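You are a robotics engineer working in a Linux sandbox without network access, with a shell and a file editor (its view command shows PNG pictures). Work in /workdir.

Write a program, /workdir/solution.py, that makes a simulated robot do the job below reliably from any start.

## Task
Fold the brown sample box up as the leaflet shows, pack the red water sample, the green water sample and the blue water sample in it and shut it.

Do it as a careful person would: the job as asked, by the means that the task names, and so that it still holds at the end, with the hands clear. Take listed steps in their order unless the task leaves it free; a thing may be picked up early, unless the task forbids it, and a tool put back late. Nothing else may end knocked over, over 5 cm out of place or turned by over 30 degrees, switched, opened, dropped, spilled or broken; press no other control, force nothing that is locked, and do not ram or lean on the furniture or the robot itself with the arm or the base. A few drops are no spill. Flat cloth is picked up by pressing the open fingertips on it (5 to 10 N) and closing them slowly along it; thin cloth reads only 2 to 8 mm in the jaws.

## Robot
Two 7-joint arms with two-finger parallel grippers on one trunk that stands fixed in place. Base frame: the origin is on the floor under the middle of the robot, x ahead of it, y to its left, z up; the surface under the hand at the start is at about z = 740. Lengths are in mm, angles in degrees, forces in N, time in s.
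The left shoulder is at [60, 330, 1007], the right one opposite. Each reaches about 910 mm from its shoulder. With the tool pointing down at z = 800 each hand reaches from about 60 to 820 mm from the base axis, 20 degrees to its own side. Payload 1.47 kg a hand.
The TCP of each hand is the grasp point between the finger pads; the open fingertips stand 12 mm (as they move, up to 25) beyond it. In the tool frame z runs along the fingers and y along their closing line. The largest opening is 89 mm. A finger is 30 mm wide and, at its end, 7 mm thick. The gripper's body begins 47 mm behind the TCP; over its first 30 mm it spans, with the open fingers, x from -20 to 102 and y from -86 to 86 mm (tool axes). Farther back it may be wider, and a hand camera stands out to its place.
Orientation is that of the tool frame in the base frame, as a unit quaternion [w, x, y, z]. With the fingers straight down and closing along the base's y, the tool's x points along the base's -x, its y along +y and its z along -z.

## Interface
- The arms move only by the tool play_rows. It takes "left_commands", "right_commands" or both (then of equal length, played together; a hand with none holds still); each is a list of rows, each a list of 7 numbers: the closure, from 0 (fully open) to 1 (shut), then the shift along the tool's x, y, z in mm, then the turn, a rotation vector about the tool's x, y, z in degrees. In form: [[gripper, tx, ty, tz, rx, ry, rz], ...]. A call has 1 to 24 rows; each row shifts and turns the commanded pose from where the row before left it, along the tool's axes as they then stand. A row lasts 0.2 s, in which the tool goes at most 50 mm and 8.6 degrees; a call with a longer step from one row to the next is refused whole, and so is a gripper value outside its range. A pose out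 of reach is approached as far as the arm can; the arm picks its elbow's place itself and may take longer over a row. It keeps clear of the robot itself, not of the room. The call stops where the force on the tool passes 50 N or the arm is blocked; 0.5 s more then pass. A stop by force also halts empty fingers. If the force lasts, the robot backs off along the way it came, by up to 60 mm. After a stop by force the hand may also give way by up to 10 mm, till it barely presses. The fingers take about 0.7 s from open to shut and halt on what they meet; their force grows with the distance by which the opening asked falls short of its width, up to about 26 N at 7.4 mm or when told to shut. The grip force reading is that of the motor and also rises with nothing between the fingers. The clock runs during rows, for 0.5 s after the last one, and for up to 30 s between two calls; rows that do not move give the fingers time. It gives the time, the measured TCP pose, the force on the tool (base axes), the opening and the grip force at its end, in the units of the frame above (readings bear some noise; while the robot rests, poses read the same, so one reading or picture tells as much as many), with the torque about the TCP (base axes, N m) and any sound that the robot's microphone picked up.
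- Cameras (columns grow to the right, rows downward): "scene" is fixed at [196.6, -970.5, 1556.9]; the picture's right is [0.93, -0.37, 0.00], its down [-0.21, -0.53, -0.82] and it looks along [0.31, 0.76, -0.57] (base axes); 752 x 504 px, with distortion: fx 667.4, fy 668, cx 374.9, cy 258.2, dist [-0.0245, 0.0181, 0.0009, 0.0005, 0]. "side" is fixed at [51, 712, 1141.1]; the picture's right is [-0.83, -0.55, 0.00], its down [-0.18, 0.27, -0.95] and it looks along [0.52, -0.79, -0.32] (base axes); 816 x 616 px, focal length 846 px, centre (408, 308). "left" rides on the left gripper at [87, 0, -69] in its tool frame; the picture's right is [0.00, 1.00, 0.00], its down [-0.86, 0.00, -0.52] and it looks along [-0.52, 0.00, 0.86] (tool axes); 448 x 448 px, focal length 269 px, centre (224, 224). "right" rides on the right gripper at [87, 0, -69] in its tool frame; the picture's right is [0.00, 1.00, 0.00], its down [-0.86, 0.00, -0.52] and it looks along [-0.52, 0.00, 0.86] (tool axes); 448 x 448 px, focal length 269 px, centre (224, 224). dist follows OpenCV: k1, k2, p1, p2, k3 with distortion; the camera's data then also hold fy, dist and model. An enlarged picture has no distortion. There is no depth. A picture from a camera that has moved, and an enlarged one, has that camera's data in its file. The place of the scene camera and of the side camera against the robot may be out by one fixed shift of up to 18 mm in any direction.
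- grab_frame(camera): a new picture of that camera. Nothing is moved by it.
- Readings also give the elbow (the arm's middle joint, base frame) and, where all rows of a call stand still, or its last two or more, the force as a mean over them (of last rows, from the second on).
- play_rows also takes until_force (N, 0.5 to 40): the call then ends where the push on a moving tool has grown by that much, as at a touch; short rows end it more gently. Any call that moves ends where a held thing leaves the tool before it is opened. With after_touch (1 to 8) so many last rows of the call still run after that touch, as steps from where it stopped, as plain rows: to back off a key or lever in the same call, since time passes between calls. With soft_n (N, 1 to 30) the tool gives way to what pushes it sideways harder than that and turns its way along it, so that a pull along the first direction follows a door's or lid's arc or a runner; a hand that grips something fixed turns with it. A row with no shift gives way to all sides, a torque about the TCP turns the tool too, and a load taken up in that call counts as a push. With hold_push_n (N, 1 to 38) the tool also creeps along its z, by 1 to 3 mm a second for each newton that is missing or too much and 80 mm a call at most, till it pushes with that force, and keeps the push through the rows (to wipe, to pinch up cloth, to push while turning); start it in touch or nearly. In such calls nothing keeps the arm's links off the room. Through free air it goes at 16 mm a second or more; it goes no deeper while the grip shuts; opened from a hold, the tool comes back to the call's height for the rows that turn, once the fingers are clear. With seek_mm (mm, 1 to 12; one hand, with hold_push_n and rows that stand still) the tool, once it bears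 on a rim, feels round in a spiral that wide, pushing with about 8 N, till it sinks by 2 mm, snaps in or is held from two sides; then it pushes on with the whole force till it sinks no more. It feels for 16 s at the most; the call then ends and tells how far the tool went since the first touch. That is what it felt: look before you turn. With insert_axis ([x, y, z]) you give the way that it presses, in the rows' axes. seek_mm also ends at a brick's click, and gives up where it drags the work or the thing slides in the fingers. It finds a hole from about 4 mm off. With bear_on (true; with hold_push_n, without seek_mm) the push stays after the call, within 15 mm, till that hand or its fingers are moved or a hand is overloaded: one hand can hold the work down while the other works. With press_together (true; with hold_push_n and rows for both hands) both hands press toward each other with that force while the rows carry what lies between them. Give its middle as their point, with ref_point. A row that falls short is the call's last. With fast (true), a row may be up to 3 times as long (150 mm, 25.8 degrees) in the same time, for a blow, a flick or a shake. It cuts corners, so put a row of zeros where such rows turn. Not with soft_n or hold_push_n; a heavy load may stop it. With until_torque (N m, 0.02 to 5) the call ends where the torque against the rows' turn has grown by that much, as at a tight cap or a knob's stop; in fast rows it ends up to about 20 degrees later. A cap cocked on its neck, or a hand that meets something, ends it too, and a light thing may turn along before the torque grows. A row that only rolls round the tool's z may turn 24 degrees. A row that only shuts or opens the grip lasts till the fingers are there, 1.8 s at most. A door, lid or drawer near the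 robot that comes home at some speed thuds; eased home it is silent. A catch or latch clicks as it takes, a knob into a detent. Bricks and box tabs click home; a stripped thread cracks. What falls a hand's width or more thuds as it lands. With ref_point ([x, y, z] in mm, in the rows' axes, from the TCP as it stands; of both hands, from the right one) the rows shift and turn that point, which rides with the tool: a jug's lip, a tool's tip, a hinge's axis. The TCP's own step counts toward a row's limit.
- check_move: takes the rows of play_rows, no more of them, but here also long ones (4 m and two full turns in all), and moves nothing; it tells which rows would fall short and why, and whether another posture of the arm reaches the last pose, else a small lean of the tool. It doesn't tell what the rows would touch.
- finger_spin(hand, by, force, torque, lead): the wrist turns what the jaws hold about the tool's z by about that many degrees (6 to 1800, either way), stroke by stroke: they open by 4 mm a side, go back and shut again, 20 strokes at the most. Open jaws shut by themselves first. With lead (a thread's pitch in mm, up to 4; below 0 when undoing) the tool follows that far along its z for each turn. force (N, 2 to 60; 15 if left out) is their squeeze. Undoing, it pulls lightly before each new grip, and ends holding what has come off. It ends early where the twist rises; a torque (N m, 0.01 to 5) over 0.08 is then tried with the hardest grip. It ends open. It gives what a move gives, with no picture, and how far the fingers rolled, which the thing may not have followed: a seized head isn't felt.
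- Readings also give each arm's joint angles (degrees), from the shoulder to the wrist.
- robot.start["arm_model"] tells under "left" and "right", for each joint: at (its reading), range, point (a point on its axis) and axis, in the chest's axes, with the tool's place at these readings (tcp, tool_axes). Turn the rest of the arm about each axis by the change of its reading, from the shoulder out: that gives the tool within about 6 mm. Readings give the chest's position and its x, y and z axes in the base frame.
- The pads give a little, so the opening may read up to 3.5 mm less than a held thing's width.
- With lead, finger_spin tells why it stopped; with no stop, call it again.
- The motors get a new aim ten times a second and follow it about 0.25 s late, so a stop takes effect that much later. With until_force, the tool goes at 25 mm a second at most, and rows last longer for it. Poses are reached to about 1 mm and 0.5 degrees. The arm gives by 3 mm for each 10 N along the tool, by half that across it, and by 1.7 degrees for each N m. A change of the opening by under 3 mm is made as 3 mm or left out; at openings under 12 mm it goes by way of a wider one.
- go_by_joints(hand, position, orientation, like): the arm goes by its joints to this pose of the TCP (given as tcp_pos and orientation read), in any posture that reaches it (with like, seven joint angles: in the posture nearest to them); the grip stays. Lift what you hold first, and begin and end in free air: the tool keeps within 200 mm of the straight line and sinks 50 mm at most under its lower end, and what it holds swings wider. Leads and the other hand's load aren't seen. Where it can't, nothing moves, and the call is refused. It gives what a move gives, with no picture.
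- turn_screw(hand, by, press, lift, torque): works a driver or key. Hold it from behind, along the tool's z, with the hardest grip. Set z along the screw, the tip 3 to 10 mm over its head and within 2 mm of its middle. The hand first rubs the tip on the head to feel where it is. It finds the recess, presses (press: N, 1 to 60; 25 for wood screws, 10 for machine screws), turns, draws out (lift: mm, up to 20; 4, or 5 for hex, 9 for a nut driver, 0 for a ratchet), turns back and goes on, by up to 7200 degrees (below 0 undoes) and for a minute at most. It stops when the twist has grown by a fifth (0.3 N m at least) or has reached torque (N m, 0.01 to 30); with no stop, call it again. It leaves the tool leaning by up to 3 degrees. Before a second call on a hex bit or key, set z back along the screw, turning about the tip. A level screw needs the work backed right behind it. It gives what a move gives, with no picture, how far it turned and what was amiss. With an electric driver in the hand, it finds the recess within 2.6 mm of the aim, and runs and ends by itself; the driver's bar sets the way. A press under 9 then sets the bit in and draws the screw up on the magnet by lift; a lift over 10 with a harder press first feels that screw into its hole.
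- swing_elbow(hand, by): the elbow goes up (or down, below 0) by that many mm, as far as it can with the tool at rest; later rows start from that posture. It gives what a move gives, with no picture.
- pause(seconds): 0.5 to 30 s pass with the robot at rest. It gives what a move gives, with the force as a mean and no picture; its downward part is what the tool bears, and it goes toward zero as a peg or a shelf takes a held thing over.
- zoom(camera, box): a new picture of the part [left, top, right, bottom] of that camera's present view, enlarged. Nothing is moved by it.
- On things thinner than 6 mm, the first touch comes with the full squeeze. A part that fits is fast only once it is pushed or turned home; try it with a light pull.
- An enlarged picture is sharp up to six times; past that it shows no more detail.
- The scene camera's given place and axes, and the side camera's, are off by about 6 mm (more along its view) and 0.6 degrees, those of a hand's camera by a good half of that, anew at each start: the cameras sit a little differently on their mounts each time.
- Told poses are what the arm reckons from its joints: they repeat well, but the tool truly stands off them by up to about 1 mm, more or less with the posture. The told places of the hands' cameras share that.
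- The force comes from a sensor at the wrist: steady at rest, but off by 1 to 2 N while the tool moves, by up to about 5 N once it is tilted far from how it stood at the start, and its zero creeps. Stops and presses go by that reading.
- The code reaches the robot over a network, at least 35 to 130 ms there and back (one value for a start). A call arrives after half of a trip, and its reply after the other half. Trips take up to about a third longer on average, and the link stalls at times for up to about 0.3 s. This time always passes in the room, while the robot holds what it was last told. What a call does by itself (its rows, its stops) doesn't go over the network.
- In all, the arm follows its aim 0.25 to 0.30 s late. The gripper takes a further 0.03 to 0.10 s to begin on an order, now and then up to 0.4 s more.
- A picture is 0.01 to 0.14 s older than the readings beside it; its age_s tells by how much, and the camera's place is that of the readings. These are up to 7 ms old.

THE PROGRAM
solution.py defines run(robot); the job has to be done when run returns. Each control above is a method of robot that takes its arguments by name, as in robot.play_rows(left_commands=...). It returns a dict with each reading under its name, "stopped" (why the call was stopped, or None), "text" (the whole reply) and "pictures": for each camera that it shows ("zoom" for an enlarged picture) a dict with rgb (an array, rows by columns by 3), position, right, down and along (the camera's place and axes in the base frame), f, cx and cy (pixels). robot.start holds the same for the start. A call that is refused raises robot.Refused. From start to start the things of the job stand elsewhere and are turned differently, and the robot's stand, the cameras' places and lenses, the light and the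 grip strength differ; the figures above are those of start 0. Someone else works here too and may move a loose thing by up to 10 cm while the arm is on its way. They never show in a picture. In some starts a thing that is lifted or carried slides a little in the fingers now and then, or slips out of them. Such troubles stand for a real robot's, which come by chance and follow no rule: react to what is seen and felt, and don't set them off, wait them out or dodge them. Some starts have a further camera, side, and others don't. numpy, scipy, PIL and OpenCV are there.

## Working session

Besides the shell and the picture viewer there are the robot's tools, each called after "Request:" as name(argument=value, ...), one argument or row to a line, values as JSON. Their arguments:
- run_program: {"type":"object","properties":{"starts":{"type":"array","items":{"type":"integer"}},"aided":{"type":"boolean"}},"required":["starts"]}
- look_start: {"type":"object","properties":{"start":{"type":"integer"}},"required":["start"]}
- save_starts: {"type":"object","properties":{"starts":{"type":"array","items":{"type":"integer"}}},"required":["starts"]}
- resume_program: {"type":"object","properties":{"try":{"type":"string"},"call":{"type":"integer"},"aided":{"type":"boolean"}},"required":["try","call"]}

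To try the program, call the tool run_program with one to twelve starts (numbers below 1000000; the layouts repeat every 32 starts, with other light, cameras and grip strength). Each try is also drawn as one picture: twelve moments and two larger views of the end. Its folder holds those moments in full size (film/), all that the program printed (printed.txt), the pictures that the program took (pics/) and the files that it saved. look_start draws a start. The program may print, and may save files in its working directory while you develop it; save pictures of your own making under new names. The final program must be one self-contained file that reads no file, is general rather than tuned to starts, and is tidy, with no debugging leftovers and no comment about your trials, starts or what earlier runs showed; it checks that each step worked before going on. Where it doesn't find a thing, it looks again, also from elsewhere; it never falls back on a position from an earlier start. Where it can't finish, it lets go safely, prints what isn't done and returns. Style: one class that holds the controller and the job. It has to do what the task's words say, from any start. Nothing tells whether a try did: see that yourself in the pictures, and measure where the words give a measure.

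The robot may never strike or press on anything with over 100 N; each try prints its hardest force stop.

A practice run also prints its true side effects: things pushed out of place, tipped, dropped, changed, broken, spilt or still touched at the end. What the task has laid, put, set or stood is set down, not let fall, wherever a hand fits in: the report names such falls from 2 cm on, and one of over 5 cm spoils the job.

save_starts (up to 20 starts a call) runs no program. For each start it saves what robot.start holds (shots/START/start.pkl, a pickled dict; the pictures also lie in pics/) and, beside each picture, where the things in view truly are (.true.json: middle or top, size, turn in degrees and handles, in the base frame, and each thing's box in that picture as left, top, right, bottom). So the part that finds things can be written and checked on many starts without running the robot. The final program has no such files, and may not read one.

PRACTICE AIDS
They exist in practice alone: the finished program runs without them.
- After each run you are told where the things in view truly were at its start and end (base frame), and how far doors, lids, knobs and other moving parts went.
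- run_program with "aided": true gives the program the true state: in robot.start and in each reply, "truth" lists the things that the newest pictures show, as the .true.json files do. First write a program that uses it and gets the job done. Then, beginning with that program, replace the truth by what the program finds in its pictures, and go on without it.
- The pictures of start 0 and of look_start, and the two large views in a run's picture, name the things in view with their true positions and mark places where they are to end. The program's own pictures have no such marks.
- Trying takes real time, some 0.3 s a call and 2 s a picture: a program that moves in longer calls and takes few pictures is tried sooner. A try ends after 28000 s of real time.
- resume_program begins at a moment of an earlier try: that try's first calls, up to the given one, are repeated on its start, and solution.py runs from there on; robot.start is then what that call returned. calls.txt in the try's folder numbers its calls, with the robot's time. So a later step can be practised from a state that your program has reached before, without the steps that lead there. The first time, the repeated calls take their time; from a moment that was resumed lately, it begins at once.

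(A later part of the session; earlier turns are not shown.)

```bash
cd /workdir
grep -n grab runs/040_start3/calls.txt | tail -4; cat src/40_pack.py | sed -n '28,200p'
```

```text
267:267 394.6 s grab_frame
282:282 414.4 s grab_frame
287:287 438.1 s grab_frame
290:290 440.8 s grab_frame
    def shut_lid(self):
        out = self.way(0, 1)

        def lift(s, camera):
            track = []
            for back, lid in np.linspace((0, 0), (45, 14), 13):
                angles = {"back wall": back, "lid": lid, "left wing": 90.0, "right wing": 90.0}
                point = self.folded("right wing" if s > 0 else "left wing", [(s * (LID_HALF + 13), 190)], angles)[0]
                track.append(grip_pose(point, tool_axes(self.yaw + 90 + camera, (25 - back - lid) * out), 0.0))
            return track

        def push(camera, back, lid, inset=18.0):
            slope = back + lid
            lean = np.interp(slope, [70, 110, 145, 180], [20, 35, 35, 0])
            face = max(slope, 90 - lean)
            corner = self.folded("lid", [(0, FLAP_HINGE)], {"back wall": back, "lid": lid})[0]
            point = corner + (2.0 * sin(face) - inset * cos(face)) * out - (CARD / 2 * cos(face) + inset * sin(face)) * UP
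            axes = tool_axes(self.yaw + 90 + camera, lean * out)
            return grip_pose(point + FINGER_HALF * (cos(lean) * out - sin(lean) * UP), axes, 0.0)

        rising = self.stages([(8, 3), (30, 9), (90, 12), (90, 40)], 6.0)
        falling = self.stages([(90, 40), (90, 58), (80, 82), (80, 92), (90, 92), (91, 95)], 4.0)[1:]
        plans = list(itertools.product((-1, 1), (0, 180)))
        options = [[lift(*plan)[0][:2] + (36.0,), *lift(*plan)[3::3], *(push(plan[1], *row) for row in rising[::-3])] for plan in plans]
        holds = [[self.tip_pose(self.at(0, -8, CARD + SAMPLE + 4), -out, lean, camera)]
                 for lean, camera in itertools.product((35, 50), (0, 90, 270))]
        hand, index = self.begin_pair(options, holds, 14.0)
        holder = HANDS[hand == "left"]
        track = lift(*plans[index])
        self.set_opening(hand, 0.0)
        self.step_play(hand, track[1:])
        self.peek(hand, "lifted")
        self.move(hand, track[:4:-1])
        self.set_opening(hand, 36.0)
        self.peek(hand, "released")
        track = [push(plans[index][1], *row) for row in rising + falling]
        self.move(hand, [self.shifted(hand, 55 * UP)], 15.0)
        point, axes, opening = track[0]
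        self.move(hand, [(point + 25 * out + 90 * UP, axes, opening), (point + 20 * out, axes, opening)], 20.0)
        self.move(hand, [track[0]], 6.0)
        self.chunk, self.peeking = 3, True
        self.step_play(hand, track[1:len(rising)])
        self.zoomat("scene", self.at(0, 0, 50), 350, "held")
        self.move(holder, [self.shifted(holder, 6 * UP), self.shifted(holder, 10 * UP - 90 * self.aim[holder][1][:, 2]),
                           self.shifted(holder, 90 * UP - 170 * out)])
        self.bearing.discard(holder)
        self.settle([holder])
        self.chunk = 2
        self.step_play(hand, track[len(rising):])
        self.zoomat("scene", self.at(0, 0, 20), 300, "pressed")
        self.wait(3.0)
        self.move(hand, [self.shifted(hand, 120 * UP)], 10.0)
        return hand
```

```bash
cd /workdir; ls; ls src dev exp; wc -l src/* dev/*
```

```text
build.py
dev
exp
last.sh
mk.sh
pics
pr.sh
runs
shots
solution.py
src
start0
truth.py
dev:
base.py
devsub.py
e1.py
e2.py
e3.py
e4.py
e5.py
feas.py
mont.py
offline.py
old_fold_v1.py
vis.py

exp:
catch.py
catch2.py
e1.py
e2.py
e3.py
slide.py

src:
00_head.py
10_arms.py
20_box.py
30_fold.py
40_pack.py
  146 src/00_head.py
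  297 src/10_arms.py
   58 src/20_box.py
  234 src/30_fold.py
   80 src/40_pack.py
   91 dev/base.py
   94 dev/devsub.py
   15 dev/e1.py
   18 dev/e2.py
   23 dev/e3.py
   42 dev/e4.py
   16 dev/e5.py
   45 dev/feas.py
   16 dev/mont.py
   10 dev/offline.py
  180 dev/old_fold_v1.py
   19 dev/vis.py
 1384 total
```

```bash
cd /workdir; cat src/00_head.py src/10_arms.py
```

```text
"""Folds the sample box, packs the three water samples and shuts it.

Box frame: origin on the table under the middle of the box's floor, x across the blank, y towards the lid, z up.
Lengths are in mm, angles in degrees, forces in N.
"""
import itertools
import re

import cv2
import numpy as np
from scipy import ndimage, optimize
from scipy.spatial.transform import Rotation

HANDS = ("left", "right")
UP = np.array([0.0, 0.0, 1.0])
FULL_OPEN = 88.9
FINGER_HALF, FINGER_THICK = 15.0, 7.0
HOLD, BITE = 28.0, 9.5
GIVE_ACROSS, GIVE_ALONG = 0.53, 0.3  # mm that a fingertip yields per newton

CARD = 2.6
HALF_X, HALF_Y, WALL = 81.5, 66.5, 43.0
EAR_HINGE = 63.3
LID_HALF, LID_HINGE, FLAP_HINGE = 77.0, 109.6, 232.6
WING, FLAP = 35.0, 34.4
SAMPLE, BODY = 28.0, 9.0


def blank_panels():
    """Each panel's parent, a point on its crease, the way from the crease to its edge, and its outline when flat."""
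    def mirrored(half):
        return half + [(-x, y) for x, y in reversed(half)]

    panels = {
        "floor": (None, (0, 0), (1, 0), mirrored([(81.5, -66.5), (81.5, 66.5)])),
        "front wall": ("floor", (0, -66.5), (0, -1), mirrored([(83, -109.6), (83, -66.5)])),
        "wall top": ("front wall", (0, -109.6), (0, -1), mirrored([(79, -116.5), (79, -109.6)])),
        "inner wall": ("wall top", (0, -116.5), (0, -1),
                       mirrored([(28, -158.5), (28, -161.3), (62, -161.3), (62, -158.5), (76, -158.5), (79, -116.5)])),
        "back wall": ("floor", (0, 66.5), (0, 1), mirrored([(81.5, 66.5), (81.5, 109.6)])),
        "lid": ("back wall", (0, 109.6), (0, 1), mirrored([(77, 109.6), (77, 232.6)])),
        "flap": ("lid", (0, 232.6), (0, 1), mirrored([(71, 232.6), (62, 267)])),
    }
    for name, s in (("left", -1), ("right", 1)):
        for part, parent, crease, out, outline in (
                ("side", "floor", (81.5, 0), (1, 0), [(81.5, -63.3), (124.5, -63.3), (124.5, 63.3), (81.5, 63.3)]),
                ("front ear", name + " side", (103, -63.3), (0, -1),
                 [(84.5, -119), (113, -119), (123, -100), (123, -63.3), (84.5, -63.3)]),
                ("back ear", name + " side", (103, 63.3), (0, 1),
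                 [(84.5, 63.3), (123, 63.3), (123, 94), (113, 113), (84.5, 113)]),
                ("wing", "lid", (77, 186), (1, 0),
                 [(77, 114), (87, 120), (97, 130), (107, 145), (112, 160), (112, 213), (77, 226)])):
            panels[f"{name} {part}"] = (parent, (s * crease[0], crease[1]), (s * out[0], out[1]),
                                        [(s * x, y) for x, y in outline[::s]])
    return panels


PANELS = blank_panels()


class Trouble(Exception):
    """A step that could not be completed."""


def vec(*values):
    return np.array(values, float)


def unit(v):
    return np.asarray(v, float) / np.linalg.norm(v)


def sin(angle):
    return np.sin(np.radians(angle))


def cos(angle):
    return np.cos(np.radians(angle))


def wrap(angle):
    return (angle + 180.0) % 360.0 - 180.0


def heading(v):
    return float(np.degrees(np.arctan2(v[1], v[0])))


def level(angle):
    return vec(cos(angle), sin(angle), 0.0)


def turn(rotvec):
    return Rotation.from_rotvec(rotvec, degrees=True).as_matrix()


def turn_of(matrix):
    return Rotation.from_matrix(matrix).as_rotvec(degrees=True)


def tool_axes(spin, lean=(0.0, 0.0, 0.0)):
    """Fingers down with the camera towards the heading `spin`, then the wrist leant along the level vector `lean`."""
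    x = level(spin)
    return turn(np.cross(UP, lean)) @ np.column_stack([x, np.cross(-UP, x), -UP])


def spin_and_lean(axes):
    side = np.cross(UP, -axes[:, 2])
    size = np.linalg.norm(side)
    tilt = side / size * np.degrees(np.arctan2(size, -axes[2, 2])) if size > 1e-9 else np.zeros(3)
    return heading(turn(-tilt) @ axes[:, 0]), np.cross(tilt, UP)


def tip_reach(opening):
    """How far the fingertips stand beyond the TCP: the fingers swing on 55 mm links."""
    return np.sqrt(55.0 ** 2 - (opening / 2 - 9.0) ** 2) - 30.0


def grip_pose(point, axes, opening, towards=None):
    """The pose that brings the middle between the tips to `point`, or the pad's end of the finger lying `towards`."""
    offset = axes[:, 2] * tip_reach(opening)
    if towards is not None:
        offset = offset + axes[:, 1] * np.sign(axes[:, 1] @ towards) * opening / 2
    return point - offset, axes, opening


def hand_balls(opening):
    """Balls (x, y, z, radius) in the tool frame that cover the hand."""
    half, tip = opening / 2, tip_reach(opening)
    balls = [(87, 0, -76, 21), (60, 0, -100, 10), (-50, 0, -112, 27), (0, 0, -66, 22), (0, 0, -135, 42),
             (0, 0, -170, 43), (0, 0, -210, 45), (0, 0, -250, 47)]
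    for s in (-1, 1):
        balls += [(x, s * (half + 4), tip - 6, 6) for x in (-9, 0, 9)]
        balls += [(x, s * (half + 7), tip - back, 8) for x in (-7, 7) for back in (16, 29)]
        balls += [(0, s * (half + 12), tip - 44, 14), (0, s * (half + 26), tip - 59, 13),
                  (0, s * (44 + 0.66 * half), -50 - 0.2 * half, 13), (0, s * 31, -68, 24), (0, s * 22, -102, 33)]
    return np.array(balls, float)


def gap_between(a, b):
    return float((np.linalg.norm(a[:, None, :3] - b[None, :, :3], axis=2) - a[:, None, 3] - b[None, :, 3]).min())


class BoxPacker:
    """The controller of both arms, and the job."""

    # ---- Arm control. A pose is (TCP, tool axes, opening). ----

    def init_arms(self):
        self.reading = self.robot.start
        self.aim = {hand: self.pose(hand) for hand in HANDS}
        self.chest = vec(*self.reading["chest position"]), np.array(self.reading["chest axes"], float).T
        self.bearing = set()

    def pose(self, hand):
        w, x, y, z = self.reading[hand + "_orientation"]
        return (vec(*self.reading[hand + "_tcp_pos"]), Rotation.from_quat([x, y, z, w]).as_matrix(),
                float(np.clip(self.reading[hand + "_grip_width"], 0.0, FULL_OPEN)))

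    def force(self, hand):
        return vec(*self.reading[hand + "_ft_force"])

    def joints(self, hand):
        return vec(*self.reading[hand + "_joint angles"])

    def resync(self, hand):
        self.aim[hand] = self.pose(hand)[:2] + (self.aim[hand][2],)

    def play(self, tracks, **options):
        """Plays one pose per row for each hand; returns why it was stopped, or None."""
        count = max(map(len, tracks.values()))
        for first in range(0, count, 24):
            commands = {}
            for hand, track in tracks.items():
                rows = []
                for pose in (list(track) + [track[-1]] * (count - len(track)))[first:first + 24]:
                    point, axes, _ = self.aim[hand]
                    closure = np.clip(1 - pose[2] / FULL_OPEN, 0, 1)
                    rows.append([float(v) for v in (closure, *(axes.T @ (pose[0] - point)), *turn_of(axes.T @ pose[1]))])
                    self.aim[hand] = pose
                commands[hand + "_commands"] = rows
            self.reading = self.robot.play_rows(**commands, **options)
            if self.reading["stopped"]:
                row = re.search(r"row (\d+)", self.reading["stopped"])
                self.rows_done = first + (int(row.group(1)) if row else len(rows))
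                for hand, track in tracks.items():
                    self.aim[hand] = self.pose(hand)[:2] + (track[min(self.rows_done, len(track)) - 1][2],)
                return self.reading["stopped"]
        return None

    def stroke(self, hand, track, **options):
        """Plays a track that works on card, which comes and goes between the open fingers without being carried."""
        while True:
            track = self.between(self.aim[hand], track[:1], 20.0) + list(track[1:])
            stop = self.play({hand: track}, **options)
            if stop is None or "held thing" not in stop:
                return stop
            track = track[min(self.rows_done, len(track) - 1):]

    @staticmethod
    def between(start, goals, step=45.0, degrees=8.0):
        """Rows along straight lines from `start` through the goals."""
        track = []
        for goal in goals:
            shift, rotation = goal[0] - start[0], turn_of(start[1].T @ goal[1])
            count = int(np.ceil(max(np.linalg.norm(shift) / step, np.linalg.norm(rotation) / degrees, 1)))
            for k in np.arange(1, count + 1) / count:
                track.append((start[0] + k * shift, start[1] @ turn(k * rotation), start[2] + k * (goal[2] - start[2])))
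            start = goal
        return track

    def move(self, hand, goals, step=45.0, **options):
        return self.play({hand: self.between(self.aim[hand], goals, step)}, **options)

    def shifted(self, hand, shift):
        point, axes, opening = self.aim[hand]
        return point + shift, axes, opening

    def set_opening(self, hand, opening):
        self.play({hand: [self.aim[hand][:2] + (opening,)]})

    def wait(self, seconds):
        self.reading = self.robot.pause(seconds=seconds)

    def touch(self, hand, shift, force=3.0, step=2.0):
        """Moves by up to `shift` until something is felt; tells whether it was."""
        before, way = self.force(hand), unit(shift)
        if self.move(hand, [self.shifted(hand, shift)], step, until_force=force) is None:
            return False
        give = GIVE_ALONG if abs(way[2]) > 0.7 else GIVE_ACROSS
        self.aim[hand] = self.shifted(hand, way * give * max(0.0, (before - self.force(hand)) @ way))
        return True

    def bear_down(self, hand, force):
        """Presses straight down from just above a surface and keeps pressing."""
        down = [float(v) for v in -self.aim[hand][1][2]]
        for _ in range(3):
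            self.play({hand: [self.aim[hand]] * 5}, hold_push_n=force, bear_on=True, insert_axis=down)
            self.resync(hand)
            self.aim[hand] = self.shifted(hand, -UP * GIVE_ALONG * self.force(hand)[2])
            self.bearing.add(hand)
            if self.force(hand)[2] > 0.7 * force:
                return
        raise Trouble("the holding hand finds nothing to press on")

    def settle(self, hands):
        """In free air the readings show the true commanded pose; tells whether that is where it was meant to be."""
        there = True
        for hand in hands:
            (point, axes, _), (aim, aim_axes, _) = self.pose(hand), self.aim[hand]
            if np.linalg.norm(point - aim) > 1.5 or np.linalg.norm(turn_of(axes.T @ aim_axes)) > 0.8:
                self.resync(hand)
                there = False
        return there

    # ---- Kinematics, for choosing how to hold the hands. ----

    def forward(self, hand, joints):
        """TCP, tool axes, joint points and joint axes for a batch of joint angles."""
        model = self.model[hand]
        count = len(joints)
        rotation, shift = np.tile(self.chest[1], (count, 1, 1)), np.tile(self.chest[0], (count, 1))
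        points, axes = [], []
        for k in range(7):
            point, axis = vec(*model["point"][k]), unit(model["axis"][k])
            points.append(rotation @ point + shift)
            axes.append(rotation @ axis)
            rotation = rotation @ turn(np.outer(joints[:, k] - model["at"][k], axis))
            shift = points[-1] - rotation @ point
        return (rotation @ vec(*model["tcp"]) + shift, rotation @ np.array(model["tool_axes"]).T,
                np.stack(points, 1), np.stack(axes, 1))

    def inverse(self, hand, poses):
        """Elbow-up joint angles for each pose, the joint points, and a margin that is negative out of reach."""
        goal, goal_axes = np.array([p[0] for p in poses]), np.array([p[1] for p in poses])
        model = self.model[hand]
        shoulder = self.chest[0] + self.chest[1] @ model["point"][0]
        sense = np.sign(model["axis"][0][2])
        wrist = goal - 247.0 * goal_axes[:, :, 2] - shoulder
        bearing = np.degrees(np.arctan2(wrist[:, 1], wrist[:, 0]))
        joints = np.tile(vec(0, 10, 0, 110, 0, 60, 0), (len(poses), 1))
        joints[:, 0] = sense * bearing
        seed_axes = self.forward(hand, joints)[1]
        roll = np.einsum("nij,ni->nj", seed_axes, goal_axes[:, :, 0])
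        joints[:, 6] = sense * np.degrees(np.arctan2(roll[:, 1], roll[:, 0]))
        free = [0, 1, 3, 4, 5, 6]
        for _ in range(18):
            tcp, axes, points, joint_axes = self.forward(hand, joints)
            error = np.hstack([goal - tcp, 200 * np.radians(turn_of(goal_axes @ axes.transpose(0, 2, 1)))])
            jacobian = np.concatenate([np.cross(joint_axes, tcp[:, None] - points), 200 * joint_axes], 2)[:, free]
            normal = jacobian @ jacobian.transpose(0, 2, 1) + 100.0 * np.eye(6)
            change = np.degrees(np.linalg.solve(normal, jacobian @ error[:, :, None])[:, :, 0])
            joints[:, free] += change / np.maximum(1, np.abs(change).max(1, keepdims=True) / 25)
        joints[:, 6] = wrap(joints[:, 6])
        limits = np.array(model["range"])
        margin = np.minimum(joints - limits[:, 0], limits[:, 1] - joints).min(1)
        margin = np.minimum(margin, 636.0 - np.linalg.norm(points[:, 5] - points[:, 1], axis=1))
        miss = np.linalg.norm(error, axis=1)
        return joints, points, np.where(miss > 3, -10 - miss, margin)

    @staticmethod
    def arm_balls(pose, points=None):
        """Balls in the base frame that cover the hand and, given the joint points, the forearm."""
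        balls = hand_balls(pose[2])
        balls[:, :3] = balls[:, :3] @ pose[1].T + pose[0]
        if points is None:
            return balls
        forearm = [(*(points[5] + k * (points[3] - points[5])), 55.0) for k in np.linspace(0, 1, 6)]
        return np.vstack([balls, forearm])

    def rate(self, hand, options, obstacles=None):
        """For each option (a list of poses): its margin to the joints' limits and to obstacles, and the balls swept."""
        joints, points, margins = self.inverse(hand, [pose for option in options for pose in option])
        rated, first = [], 0
        for option in options:
            part = slice(first, first + len(option))
            first += len(option)
            margin = margins[part].min() if np.ptp(joints[part, 6]) < 200 else -10.0
            balls = np.vstack([self.arm_balls(pose, p) for pose, p in zip(option, points[part])])
            margin = min(margin, self.room_gap(balls))
            if obstacles is not None and margin > 0:
                margin = min(margin, 4 * gap_between(balls, obstacles))
            rated.append((margin, balls))
        return rated

    def effort(self, hand, pose):
        """A small cost for turning the wrist from where it is."""
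        return 0.02 * abs(self.inverse(hand, [pose])[0][0, 6] - self.joints(hand)[6])

    def beside(self, hand, options, other, pose):
        """A score for each option of a hand while the other one stands at `pose`."""
        obstacle = self.arm_balls(pose, self.inverse(other, [pose])[1][0])
        return [min(margin, gap_between(balls, obstacle) - 8, 25.0) - self.effort(hand, option[0])
                for option, (margin, balls) in zip(options, self.rate(hand, options))]

    def choose_pair(self, work_options, hold_options, obstacles=None, then=None):
        """The best (margin, working hand, index of its option, holding hand, index of its option).

        `then` lists for each work option the options of which the holding hand needs one at the work's end."""
        best = (-np.inf,)
        for worker, holder in (HANDS, HANDS[::-1]):
            works = self.rate(worker, work_options)
            if max(margin for margin, _ in works) <= 0:
                continue
            holds = self.rate(holder, hold_options, obstacles)
            efforts = 0.02 * np.abs(self.inverse(holder, [o[0] for o in hold_options])[0][:, 6] - self.joints(holder)[6])
            for i, (work_margin, work_balls) in enumerate(works):
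                if work_margin > 0 and then:
                    work_margin = min(work_margin, max(self.beside(holder, then[i], worker, work_options[i][-1])))
                if work_margin <= 0:
                    continue
                effort = self.effort(worker, work_options[i][0])
                for j, (hold_margin, hold_balls) in enumerate(holds):
                    bonus = -effort - efforts[j]
                    margin = min(work_margin, hold_margin, 30.0)
                    if margin > 0 and margin + bonus > best[0]:
                        margin = min(margin, gap_between(work_balls, hold_balls))
                        if margin > 0 and margin + bonus > best[0]:
                            best = (margin + bonus, worker, i, holder, j)
        return best if len(best) > 1 else None

    # ---- Travel through free air. ----

    def raised(self, pose, height):
        """The pose lifted until no part of the hand is lower than `height` over the table."""
        balls = self.arm_balls(pose)
        lift = self.table + height - (balls[:, 2] - balls[:, 3]).min()
        return pose[0] + UP * max(lift, 0.0), pose[1], pose[2]

    def flight(self, hand, stops, step, degrees):
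        """Rows through the stops, the wrist turning the way round that its last joint allows."""
        rolls = self.inverse(hand, stops)[0][:, 6]
        rolls[0] += 360 * np.round((self.joints(hand)[6] - rolls[0]) / 360)
        sense = -np.sign(self.model[hand]["axis"][0][2])
        track = []
        for a, b, roll in zip(stops, stops[1:], np.diff(rolls)):
            (spin, lean), (end_spin, end_lean) = spin_and_lean(a[1]), spin_and_lean(b[1])
            change = sense * roll + wrap(end_spin - spin - sense * roll)
            rotation = abs(change) + np.linalg.norm(end_lean - lean)
            count = int(np.ceil(max(np.linalg.norm(b[0] - a[0]) / step, rotation / degrees, 1)))
            for k in np.arange(1, count + 1) / count:
                track.append((a[0] + k * (b[0] - a[0]), tool_axes(spin + k * change, lean + k * (end_lean - lean)), b[2]))
        return track

    def rest_pose(self, hand, like=None):
        side = 1 if hand == "left" else -1
        like = like or self.aim[hand]
        point = vec(370, side * 250, self.table + 230)
        bearing = heading(point - vec(60, side * 330, 0))
        spin = bearing + np.clip(wrap(spin_and_lean(like[1])[0] - bearing), -140, 140)
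        return point, tool_axes(spin), like[2]

    def lift_off(self, hands, height):
        """Lifts the hands straight up."""
        tracks = {}
        for hand in hands:
            goal = self.raised(self.aim[hand], height)
            if goal[0][2] > self.aim[hand][0][2] + 1:
                ease = [self.shifted(hand, 12 * UP)] if hand in self.bearing else []
                tracks[hand] = self.between(self.aim[hand], ease + [goal])
        if tracks:
            self.play(tracks)
            self.bearing -= set(tracks)
            self.settle(tracks)

    def travel(self, goals, height=75.0, gentle=False):
        """Brings the hands over their goals, at least `height` above the table all the way."""
        self.lift_off(goals, height)
        goals = {hand: self.raised(goal, height) for hand, goal in goals.items()}
        step, degrees = (35.0, 8.0) if gentle else (60.0, 17.0)
        for _ in range(3):
            ways = {}
            for hand in HANDS:
                start = self.aim[hand]
                if hand in goals:
                    goal = goals[hand]
                    detour = self.rest_pose(hand, goal)
                    aside = detour[0], start[1], start[2]
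                    routes = [[start, goal], [start, detour, goal], [start, aside, detour, goal]]
                    ways[hand] = [self.flight(hand, route, step, degrees) for route in routes]
                    ways[hand] = [[self.raised(pose, height) for pose in way] for way in ways[hand]]
                    ways[hand] += [[start] * delay + way for way in ways[hand] for delay in (4, 10)]
                else:
                    ways[hand] = [[start]]
            best = None
            for left, right in sorted(itertools.product(ways["left"], ways["right"]), key=lambda p: max(map(len, p))):
                gap = self.flight_gap(left, right)
                if best is None or gap > best[0] + 1:
                    best = gap, {"left": left, "right": right}
                if gap > 15:
                    break
            self.play({hand: best[1][hand] for hand in goals}, **({} if gentle else {"fast": True}))
            if self.settle(goals):
                return
        raise Trouble("a hand does not get to its place")

    def flight_gap(self, left, right):
        gap = np.inf
        for k in range(max(len(left), len(right))):
            a, b = (self.arm_balls(track[min(k, len(track) - 1)]) for track in (left, right))
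            gap = min(gap, gap_between(a, b), self.room_gap(a), self.room_gap(b))
        return gap
```

```bash
cd /workdir; cat src/20_box.py src/30_fold.py
```

```text
    # ---- The box as it stands. ----

    def at(self, x, y, z=0.0):
        """A point of the box frame in the base frame."""
        return vec(*self.centre, self.table) + self.way(x, y, z)

    def way(self, x, y, z=0.0):
        return x * level(self.yaw) + y * level(self.yaw + 90) + z * UP

    def folded(self, name, points, angles=None):
        """Where points of a panel of the flat blank are now, in the base frame."""
        angles = {**self.angles, **(angles or {})}
        points = np.column_stack([points, np.zeros(len(points))])
        while PANELS[name][0]:
            parent, crease, out, _ = PANELS[name]
            pivot = vec(*crease, 0)
            points = (points - pivot) @ turn(np.cross(vec(*out, 0), UP) * angles.get(name, 0.0)).T + pivot
            name = parent
        return self.at(0, 0, CARD / 2) + points @ np.array([self.way(1, 0), self.way(0, 1), UP])

    def box_balls(self):
        """Small balls along the edges of the panels that stand off the table."""
        points = []
        for name, (_, _, _, outline) in PANELS.items():
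            corners = self.folded(name, outline)
            for a, b in zip(corners, np.roll(corners, -1, axis=0)):
                points += list(np.linspace(a, b, int(np.linalg.norm(b - a) / 8) + 1, endpoint=False))
        return np.array([(*p, 2.0) for p in points if p[2] > self.table + 10] + [(0, 0, 0, 0)])

    def drag(self, centre, yaw):
        """Takes the box by a standing side and slides it over the table to a new place."""
        swing, shift = wrap(yaw - self.yaw), vec(*(centre - self.centre), 0)
        count = int(max(abs(swing) / 4, np.linalg.norm(shift) / 12)) + 1
        options = []
        for s, name in ((-1, "left side"), (1, "right side")):
            if self.angles.get(name, 0) > 60:
                for camera in (90, 270):
                    places = [(self.at(0, 0, 16) + k * shift, self.yaw + k * swing) for k in np.linspace(0, 1, count + 1)]
                    options.append([grip_pose(point + s * (HALF_X + 1) * level(angle), tool_axes(angle + camera), 0.0)
                                    for point, angle in places])
        margin, hand, index = max((min(margin, 30) - self.effort(hand, options[i][0]), hand, i)
                                  for hand in HANDS for i, (margin, _) in enumerate(self.rate(hand, options)))
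        if margin <= 0:
            raise Trouble("no hand can slide the box")
        track = options[index]
        other = HANDS[hand == "left"]
        first = track[0][:2] + (44.0,)
        self.travel({hand: first, other: self.rest_pose(other)})
        self.move(hand, [first], 15.0)
        self.set_opening(hand, 0.0)
        self.st(hand, "gripped")
        self.stroke(hand, track[1:])
        self.st(hand, "dragged")
        self.set_opening(hand, 44.0)
        self.lift_off([hand], 75.0)
        self.centre, self.yaw = vec(*centre), yaw
        return hand

    # ---- Folding: one hand bears on the blank while the other works. ----

    @staticmethod
    def tip_pose(point, away, lean, camera):
        """The shut hand, leaning `away`, with the lowest edge of its tip at `point`."""
        corner = (FINGER_HALF if camera % 180 == 0 else FINGER_THICK) * (cos(lean) * away - sin(lean) * UP) * (lean > 0)
        return grip_pose(point - corner, tool_axes(heading(away) + camera, lean * away), 0.0)

    def hold_options(self, points, away):
        """Poses of the shut hand just over the given points of the blank, leaning `away` more or less."""
        return [[self.tip_pose(point + (CARD + 4.0) * UP, away, lean, camera)]
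                for point, lean, camera in itertools.product(points, (0, 20, 40), (0, 90, 180, 270))]

    def begin_pair(self, work_options, hold_options, force=HOLD, then=None):
        """Brings one hand to bear on the blank and the other over its work; returns the latter and its option."""
        choice = self.choose_pair(work_options, hold_options, self.box_balls(), then)
        if choice is None:
            raise Trouble("the hands cannot both reach this part of the box")
        margin, worker, i, holder, j = choice
        self.log("pair", round(margin), worker, i, holder, j)
        self.travel({worker: work_options[i][0], holder: hold_options[j][0]})
        self.move(holder, [hold_options[j][0]])
        self.bear_down(holder, force)
        self.drift = (self.pose(holder)[0] - hold_options[j][0][0]) * [1, 1, 0]
        self.centre = self.centre + self.drift[:2]
        self.log("drift", self.drift)
        self.move(worker, [work_options[i][0]])
        return worker, i

    # A lane is the upright plane in which a hand works: (point under the crease, way out to the edge, hand's axes).

    @staticmethod
    def lanes(crease, out, asides=(0.0,)):
        """The hand may have its camera to either side and may lean along the crease."""
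        return [(crease, out, turn(-aside * out) @ tool_axes(heading(out) + camera)) for aside in asides for camera in (90, 270)]

    @staticmethod
    def pad_pose(lane, u, z, lean=6.0, opening=70.0):
        """The open hand, leaning outwards, with the lower end of its outer pad at (u, z)."""
        crease, out, axes = lane
        tilt = turn(np.cross(UP, lean * out))
        low = (FINGER_HALF - 3.0) * abs(axes[2, 0]) * (tilt @ UP)
        return grip_pose(crease + u * out + z * UP + low, tilt @ axes, opening, out)

    def push_pose(self, lane, lengths, angles, lean, opening, inset=10.0):
        """The outer pad behind a row of panels at the given angles, its tip `inset` short of the free edge."""
        def along(angle):
            return vec(cos(angle), sin(angle))

        slopes = np.cumsum(angles)
        face = max(slopes[-1], 90.0 - lean)
        edge = CARD / 2 * (along(90) + along(slopes[-1] - 90)) + sum(n * along(a) for n, a in zip(lengths, slopes))
        normal = along(face - 90)
        clear = -min(normal @ (across * along(-lean) + up * along(90 - lean)) for across, up in ((0, 1.4), (2, 0), (7, 0)))
        snug = np.interp(slopes[-1], [40, 70], [2.0, 0.0]) * along(slopes[-1])
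        return self.pad_pose(lane, *(edge - snug - inset * along(face) + clear * normal), lean, opening)

    @staticmethod
    def stages(table, steps):
        """Values between the rows of a table, changing by at most `steps` at a time."""
        table = np.array(table, float)
        rows = [table[0]]
        for a, b in zip(table, table[1:]):
            rows += list(np.linspace(a, b, int(np.ceil(np.max(np.abs(b - a) / steps))) + 1)[1:])
        return rows

    def catch_edge(self, hand, lane, reach, angle=45.0, grip=12.0):
        """Lifts a flat panel by friction on its edge, so that it stays off the table; returns the corrected lane."""
        crease, out, axes = lane
        for _ in range(3):
            self.move(hand, [self.pad_pose(lane, reach + 7, 5)])
            self.touch(hand, -9 * UP, 2.0)
            floor = self.pose(hand)[0][2] - self.pad_pose(lane, 0, 0)[0][2]
            floor += 0.8 if floor < -0.7 else -0.4
            free, depth = self.force(hand), 4.5
            for _ in range(5):
                self.move(hand, [self.pad_pose(lane, reach - depth, floor)], 3.0)
                self.st(hand, "bite")
                push = (self.force(hand) - free) @ out
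                if push > BITE - 2.0:
                    break
                depth += 0.7 * (BITE - push)
            edge = (self.pose(hand)[0] - self.pad_pose(lane, 0, 0)[0]) @ out
            give = np.clip((edge - reach + depth) / max(push, 1.0), 0.5, 1.0)
            lifted = []
            for a in np.arange(5.0, angle + 1, 5.0):
                load = turn(vec(0, 0, a)) @ vec(np.interp(a, [0, 15], [BITE, grip]), -np.interp(a, [0, 10, 40], [0, 2.5, 4]), 0)
                lifted.append(self.pad_pose(lane, edge - reach * (1 - cos(a)) - give * load[0],
                                            floor + reach * sin(a) - GIVE_ALONG * load[1]))
            self.step_play(hand, lifted)
            caught = (self.force(hand) - free) @ out > 1.8
            self.log("floor", floor, "crease", edge - reach, "caught", caught)
            self.move(hand, [self.pad_pose(lane, reach + 10, reach * sin(angle) + 4)], 12.0)
            if caught:
                return crease + (edge - reach + 1.6) * out + floor * UP, out, axes
        raise Trouble("the edge of the card cannot be lifted")

    def get_behind(self, hand, lane, first):
        """Brings the pad down outside a lifted edge and slides it in to the pose `first`."""
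        point, axes, opening = first
        self.move(hand, [(point + 14 * lane[1] + 12 * UP, axes, opening), (point + 10 * lane[1], axes, opening)], 9.0)
        self.move(hand, [first], 4.0)

    def raise_panel(self, crease, out, reach, angle, hold_points, dwell=0.0, start=0.0):
        """Takes a panel, flat or standing at `start`, by its edge and bends it over to `angle`."""
        def stroke(lane):
            table = [(np.degrees(np.arcsin(12.5 / reach)), 15, 70), (50, 18, 60), (100, 18, 30), (angle, 10 if angle < 150 else 4, 30)]
            rows = [row for row in self.stages(table, [8, 6, 10]) if row[0] > start - 25]
            return [self.push_pose(lane, [reach], row[:1], *row[1:]) for row in rows]

        lanes = self.lanes(crease, out)
        options = [[self.pad_pose(lane, reach + 7, 5 + (start > 20) * 55), self.pad_pose(lane, 0.7 * reach, 25), *stroke(lane)[::-7]]
                   for lane in lanes]
        hand, index = self.begin_pair(options, self.hold_options(hold_points, -out))
        lane = (crease + self.drift, *lanes[index][1:])
        if start <= 20:
            lane = self.catch_edge(hand, lane, reach)
        track = stroke(lane)
        self.get_behind(hand, lane, track[0])
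        self.peek(hand, "rest")
        if self.step_play(hand, track[1:]):
            raise Trouble("the fold is blocked")
        self.peek(hand, "most")
        if dwell:
            self.wait(dwell)
        self.move(hand, track[:-11:-2], 15.0)
        self.lift_off(HANDS, 75.0)
        return hand

    def fold_side(self, s):
        name = "right side" if s > 0 else "left side"
        hand = self.raise_panel(self.at(s * HALF_X, 0), self.way(s, 0), WALL, 143.0,
                                [self.at(-s * x, 0) for x in (60, 45, 30)], dwell=15.0)
        self.angles[name] = 83.0
        return hand

    def fold_ear(self, s, t, angle=170.0):
        """Sweeps the ear at the corner (s, t) round its crease until it nearly lies on the side."""
        side = "right" if s > 0 else "left"
        slope = 1 / np.tan(np.radians(self.angles[side + " side"]))
        tip = 10.0
        inward, onward = self.way(-s, 0), self.way(0, t)

        def pose(psi, axes, clear=0.0):
            hinge = self.at(s * (HALF_X + (tip - CARD / 2) * slope + clear), t * EAR_HINGE, tip)
            along, normal = cos(psi) * onward + sin(psi) * inward, sin(psi) * onward - cos(psi) * inward
            corner = sum(size * axis * np.tanh(8 * axis @ normal) for size, axis in ((FINGER_HALF, axes[:, 0]), (7.0, axes[:, 1])))
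            return grip_pose(hinge + np.interp(psi, [0, 120, 160], [30, 30, 38]) * along + CARD / 2 * normal + corner, axes, 0.0)

        frames = [tool_axes(self.yaw + camera) for camera in (0, 180)]
        options = [[pose(0, axes, 16 + 35 * slope), pose(90, axes), pose(angle, axes)] for axes in frames]
        holds = self.hold_options([self.at(0, y) for y in (140, 180, 220)], self.way(0, 1))
        if t > 0:
            holds += self.hold_options([self.at(0, -35)], self.way(0, -1))
        hand, index = self.begin_pair(options, holds, 15.0)
        track = self.between(self.aim[hand], [pose(psi, frames[index]) for psi in np.linspace(0, angle, 14)], 9.0)
        self.step_play(hand, track)
        self.move(hand, [pose(psi, frames[index]) for psi in np.linspace(angle, 70, 6)], 15.0)
        self.lift_off(HANDS, 60.0)
        self.angles[f"{side} {'back' if t > 0 else 'front'} ear"] = 87.0
        return hand

    def roll_front(self):
        """Raises the front wall, rolls its inner part down over the ears and seats the tabs."""
        out, lengths = self.way(0, -1), (43.1, 6.9, 42.0)

        def bend(lane):
            table = [(0, 14, 1, 15, 70), (8, 28, 8, 18, 70), (60, 28, 8, 18, 40), (93, 28, 8, 22, 30), (93, 97, 12, 22, 30),
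                     (92, 97, 16, 20, 0), (90, 97, 34, 18, 0)]
            return [self.push_pose(lane, lengths, row[:3], *row[3:]) for row in self.stages(table, [6, 9, 9, 6, 12])]

        def pinch(lane, x):
            table = [(40, 22, 20, FULL_OPEN), (20, 26, 28, FULL_OPEN), (1.5, 38, 32, FULL_OPEN), (1.5, 38, 32, 54),
                     (1.5, 28, 28, 47), (1.5, 16, 24, 40), (1.5, 13, 15, 30), (1.5, 12, 6, 17), (1.5, 12, 0, 4)]
            lane = (lane[0] + self.way(x, 0), out, turn(-20.0 * np.sign(x) * out) @ lane[2])
            return [self.pad_pose(lane, *row) for row in self.stages(table, [6, 4, 5, 7])]

        def presses(x):
            return [[self.tip_pose(self.at(-1.2 * x, -62.5, 56), self.way(-np.sign(x) * sin(aside), cos(aside)), lean, camera)]
                    for aside, lean, camera in itertools.product((50, 90), (20, 35, 50), (0, 90, 180, 270))]

        plans = list(itertools.product(self.lanes(self.at(0, -HALF_Y), out, [0.0]), (-45, 45)))
        options = [[self.pad_pose(lane, 99, 5), *bend(lane)[::-7], *pinch(lane, x)[::-9][::-1]] for lane, x in plans]
        hand, index = self.begin_pair(options, self.hold_options([self.at(0, y) for y in (35, 50)], -out),
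                                      then=[presses(x) for _, x in plans])
        lane, x = plans[index]
        lane = self.catch_edge(hand, (self.at(0, -109.6), *lane[1:]), 48.9, 55.0)
        lane = (lane[0] - 43.1 * out, *lane[1:])
        track = bend(lane)
        self.get_behind(hand, lane, track[0])
        self.peek(hand, "rest")
        self.step_play(hand, track[1:])
        self.wait(3.0)
        self.move(hand, track[:8:-2], 15.0)
        track = pinch(lane, x)
        point, axes, opening = track[0]
        self.move(hand, [self.shifted(hand, 25 * out + 35 * UP), (point + 15 * out + 65 * UP, axes, opening)], 25.0)
        self.move(hand, [track[0]], 20.0)
        self.chunk = 6
        self.step_play(hand, track[1:] + track[-1:] * 2)
        self.seat_tabs(hand, presses(x))
        self.step_play(hand, [self.pose(hand)[:2] + (24.0,)])
        self.lift_off(HANDS, 70.0)
        return hand

    def seat_tabs(self, pincher, options):
        """Presses on the wall top, beside the hand that pinches the wall, until the tabs click into their slots."""
        hand = HANDS[pincher == "left"]
        scores = self.beside(hand, options, pincher, self.pose(pincher))
        self.log("seat", np.argmax(scores), max(scores))
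        goal = options[int(np.argmax(scores))][0]
        self.travel({hand: goal}, 65.0)
        self.move(hand, [goal], 10.0)
        self.touch(hand, -14 * UP, 3.0)
        for _ in range(4):
            self.move(hand, [self.shifted(hand, -3.5 * UP)], 2.0)
            self.st(hand, "press")
            heard = "click" in self.reading["text"]
            self.peek(pincher)
            if heard:
                break
        self.lift_off([hand], 70.0)

    def fold_wing(self, s, angle=165.0, **o):
        hand = self.raise_panel(self.at(s * LID_HALF, 186), self.way(s, 0), WING, angle,
                                [self.at(-s * x, 186) for x in (60, 45, 30)], **o)
        self.angles["right wing" if s > 0 else "left wing"] = 85.0
        return hand

    def fold_flap(self, angle=165.0, **o):
        hand = self.raise_panel(self.at(0, FLAP_HINGE), self.way(0, 1), FLAP, angle, [self.at(0, y) for y in (128, 140)], **o)
        self.angles["flap"] = 85.0
        return hand
```

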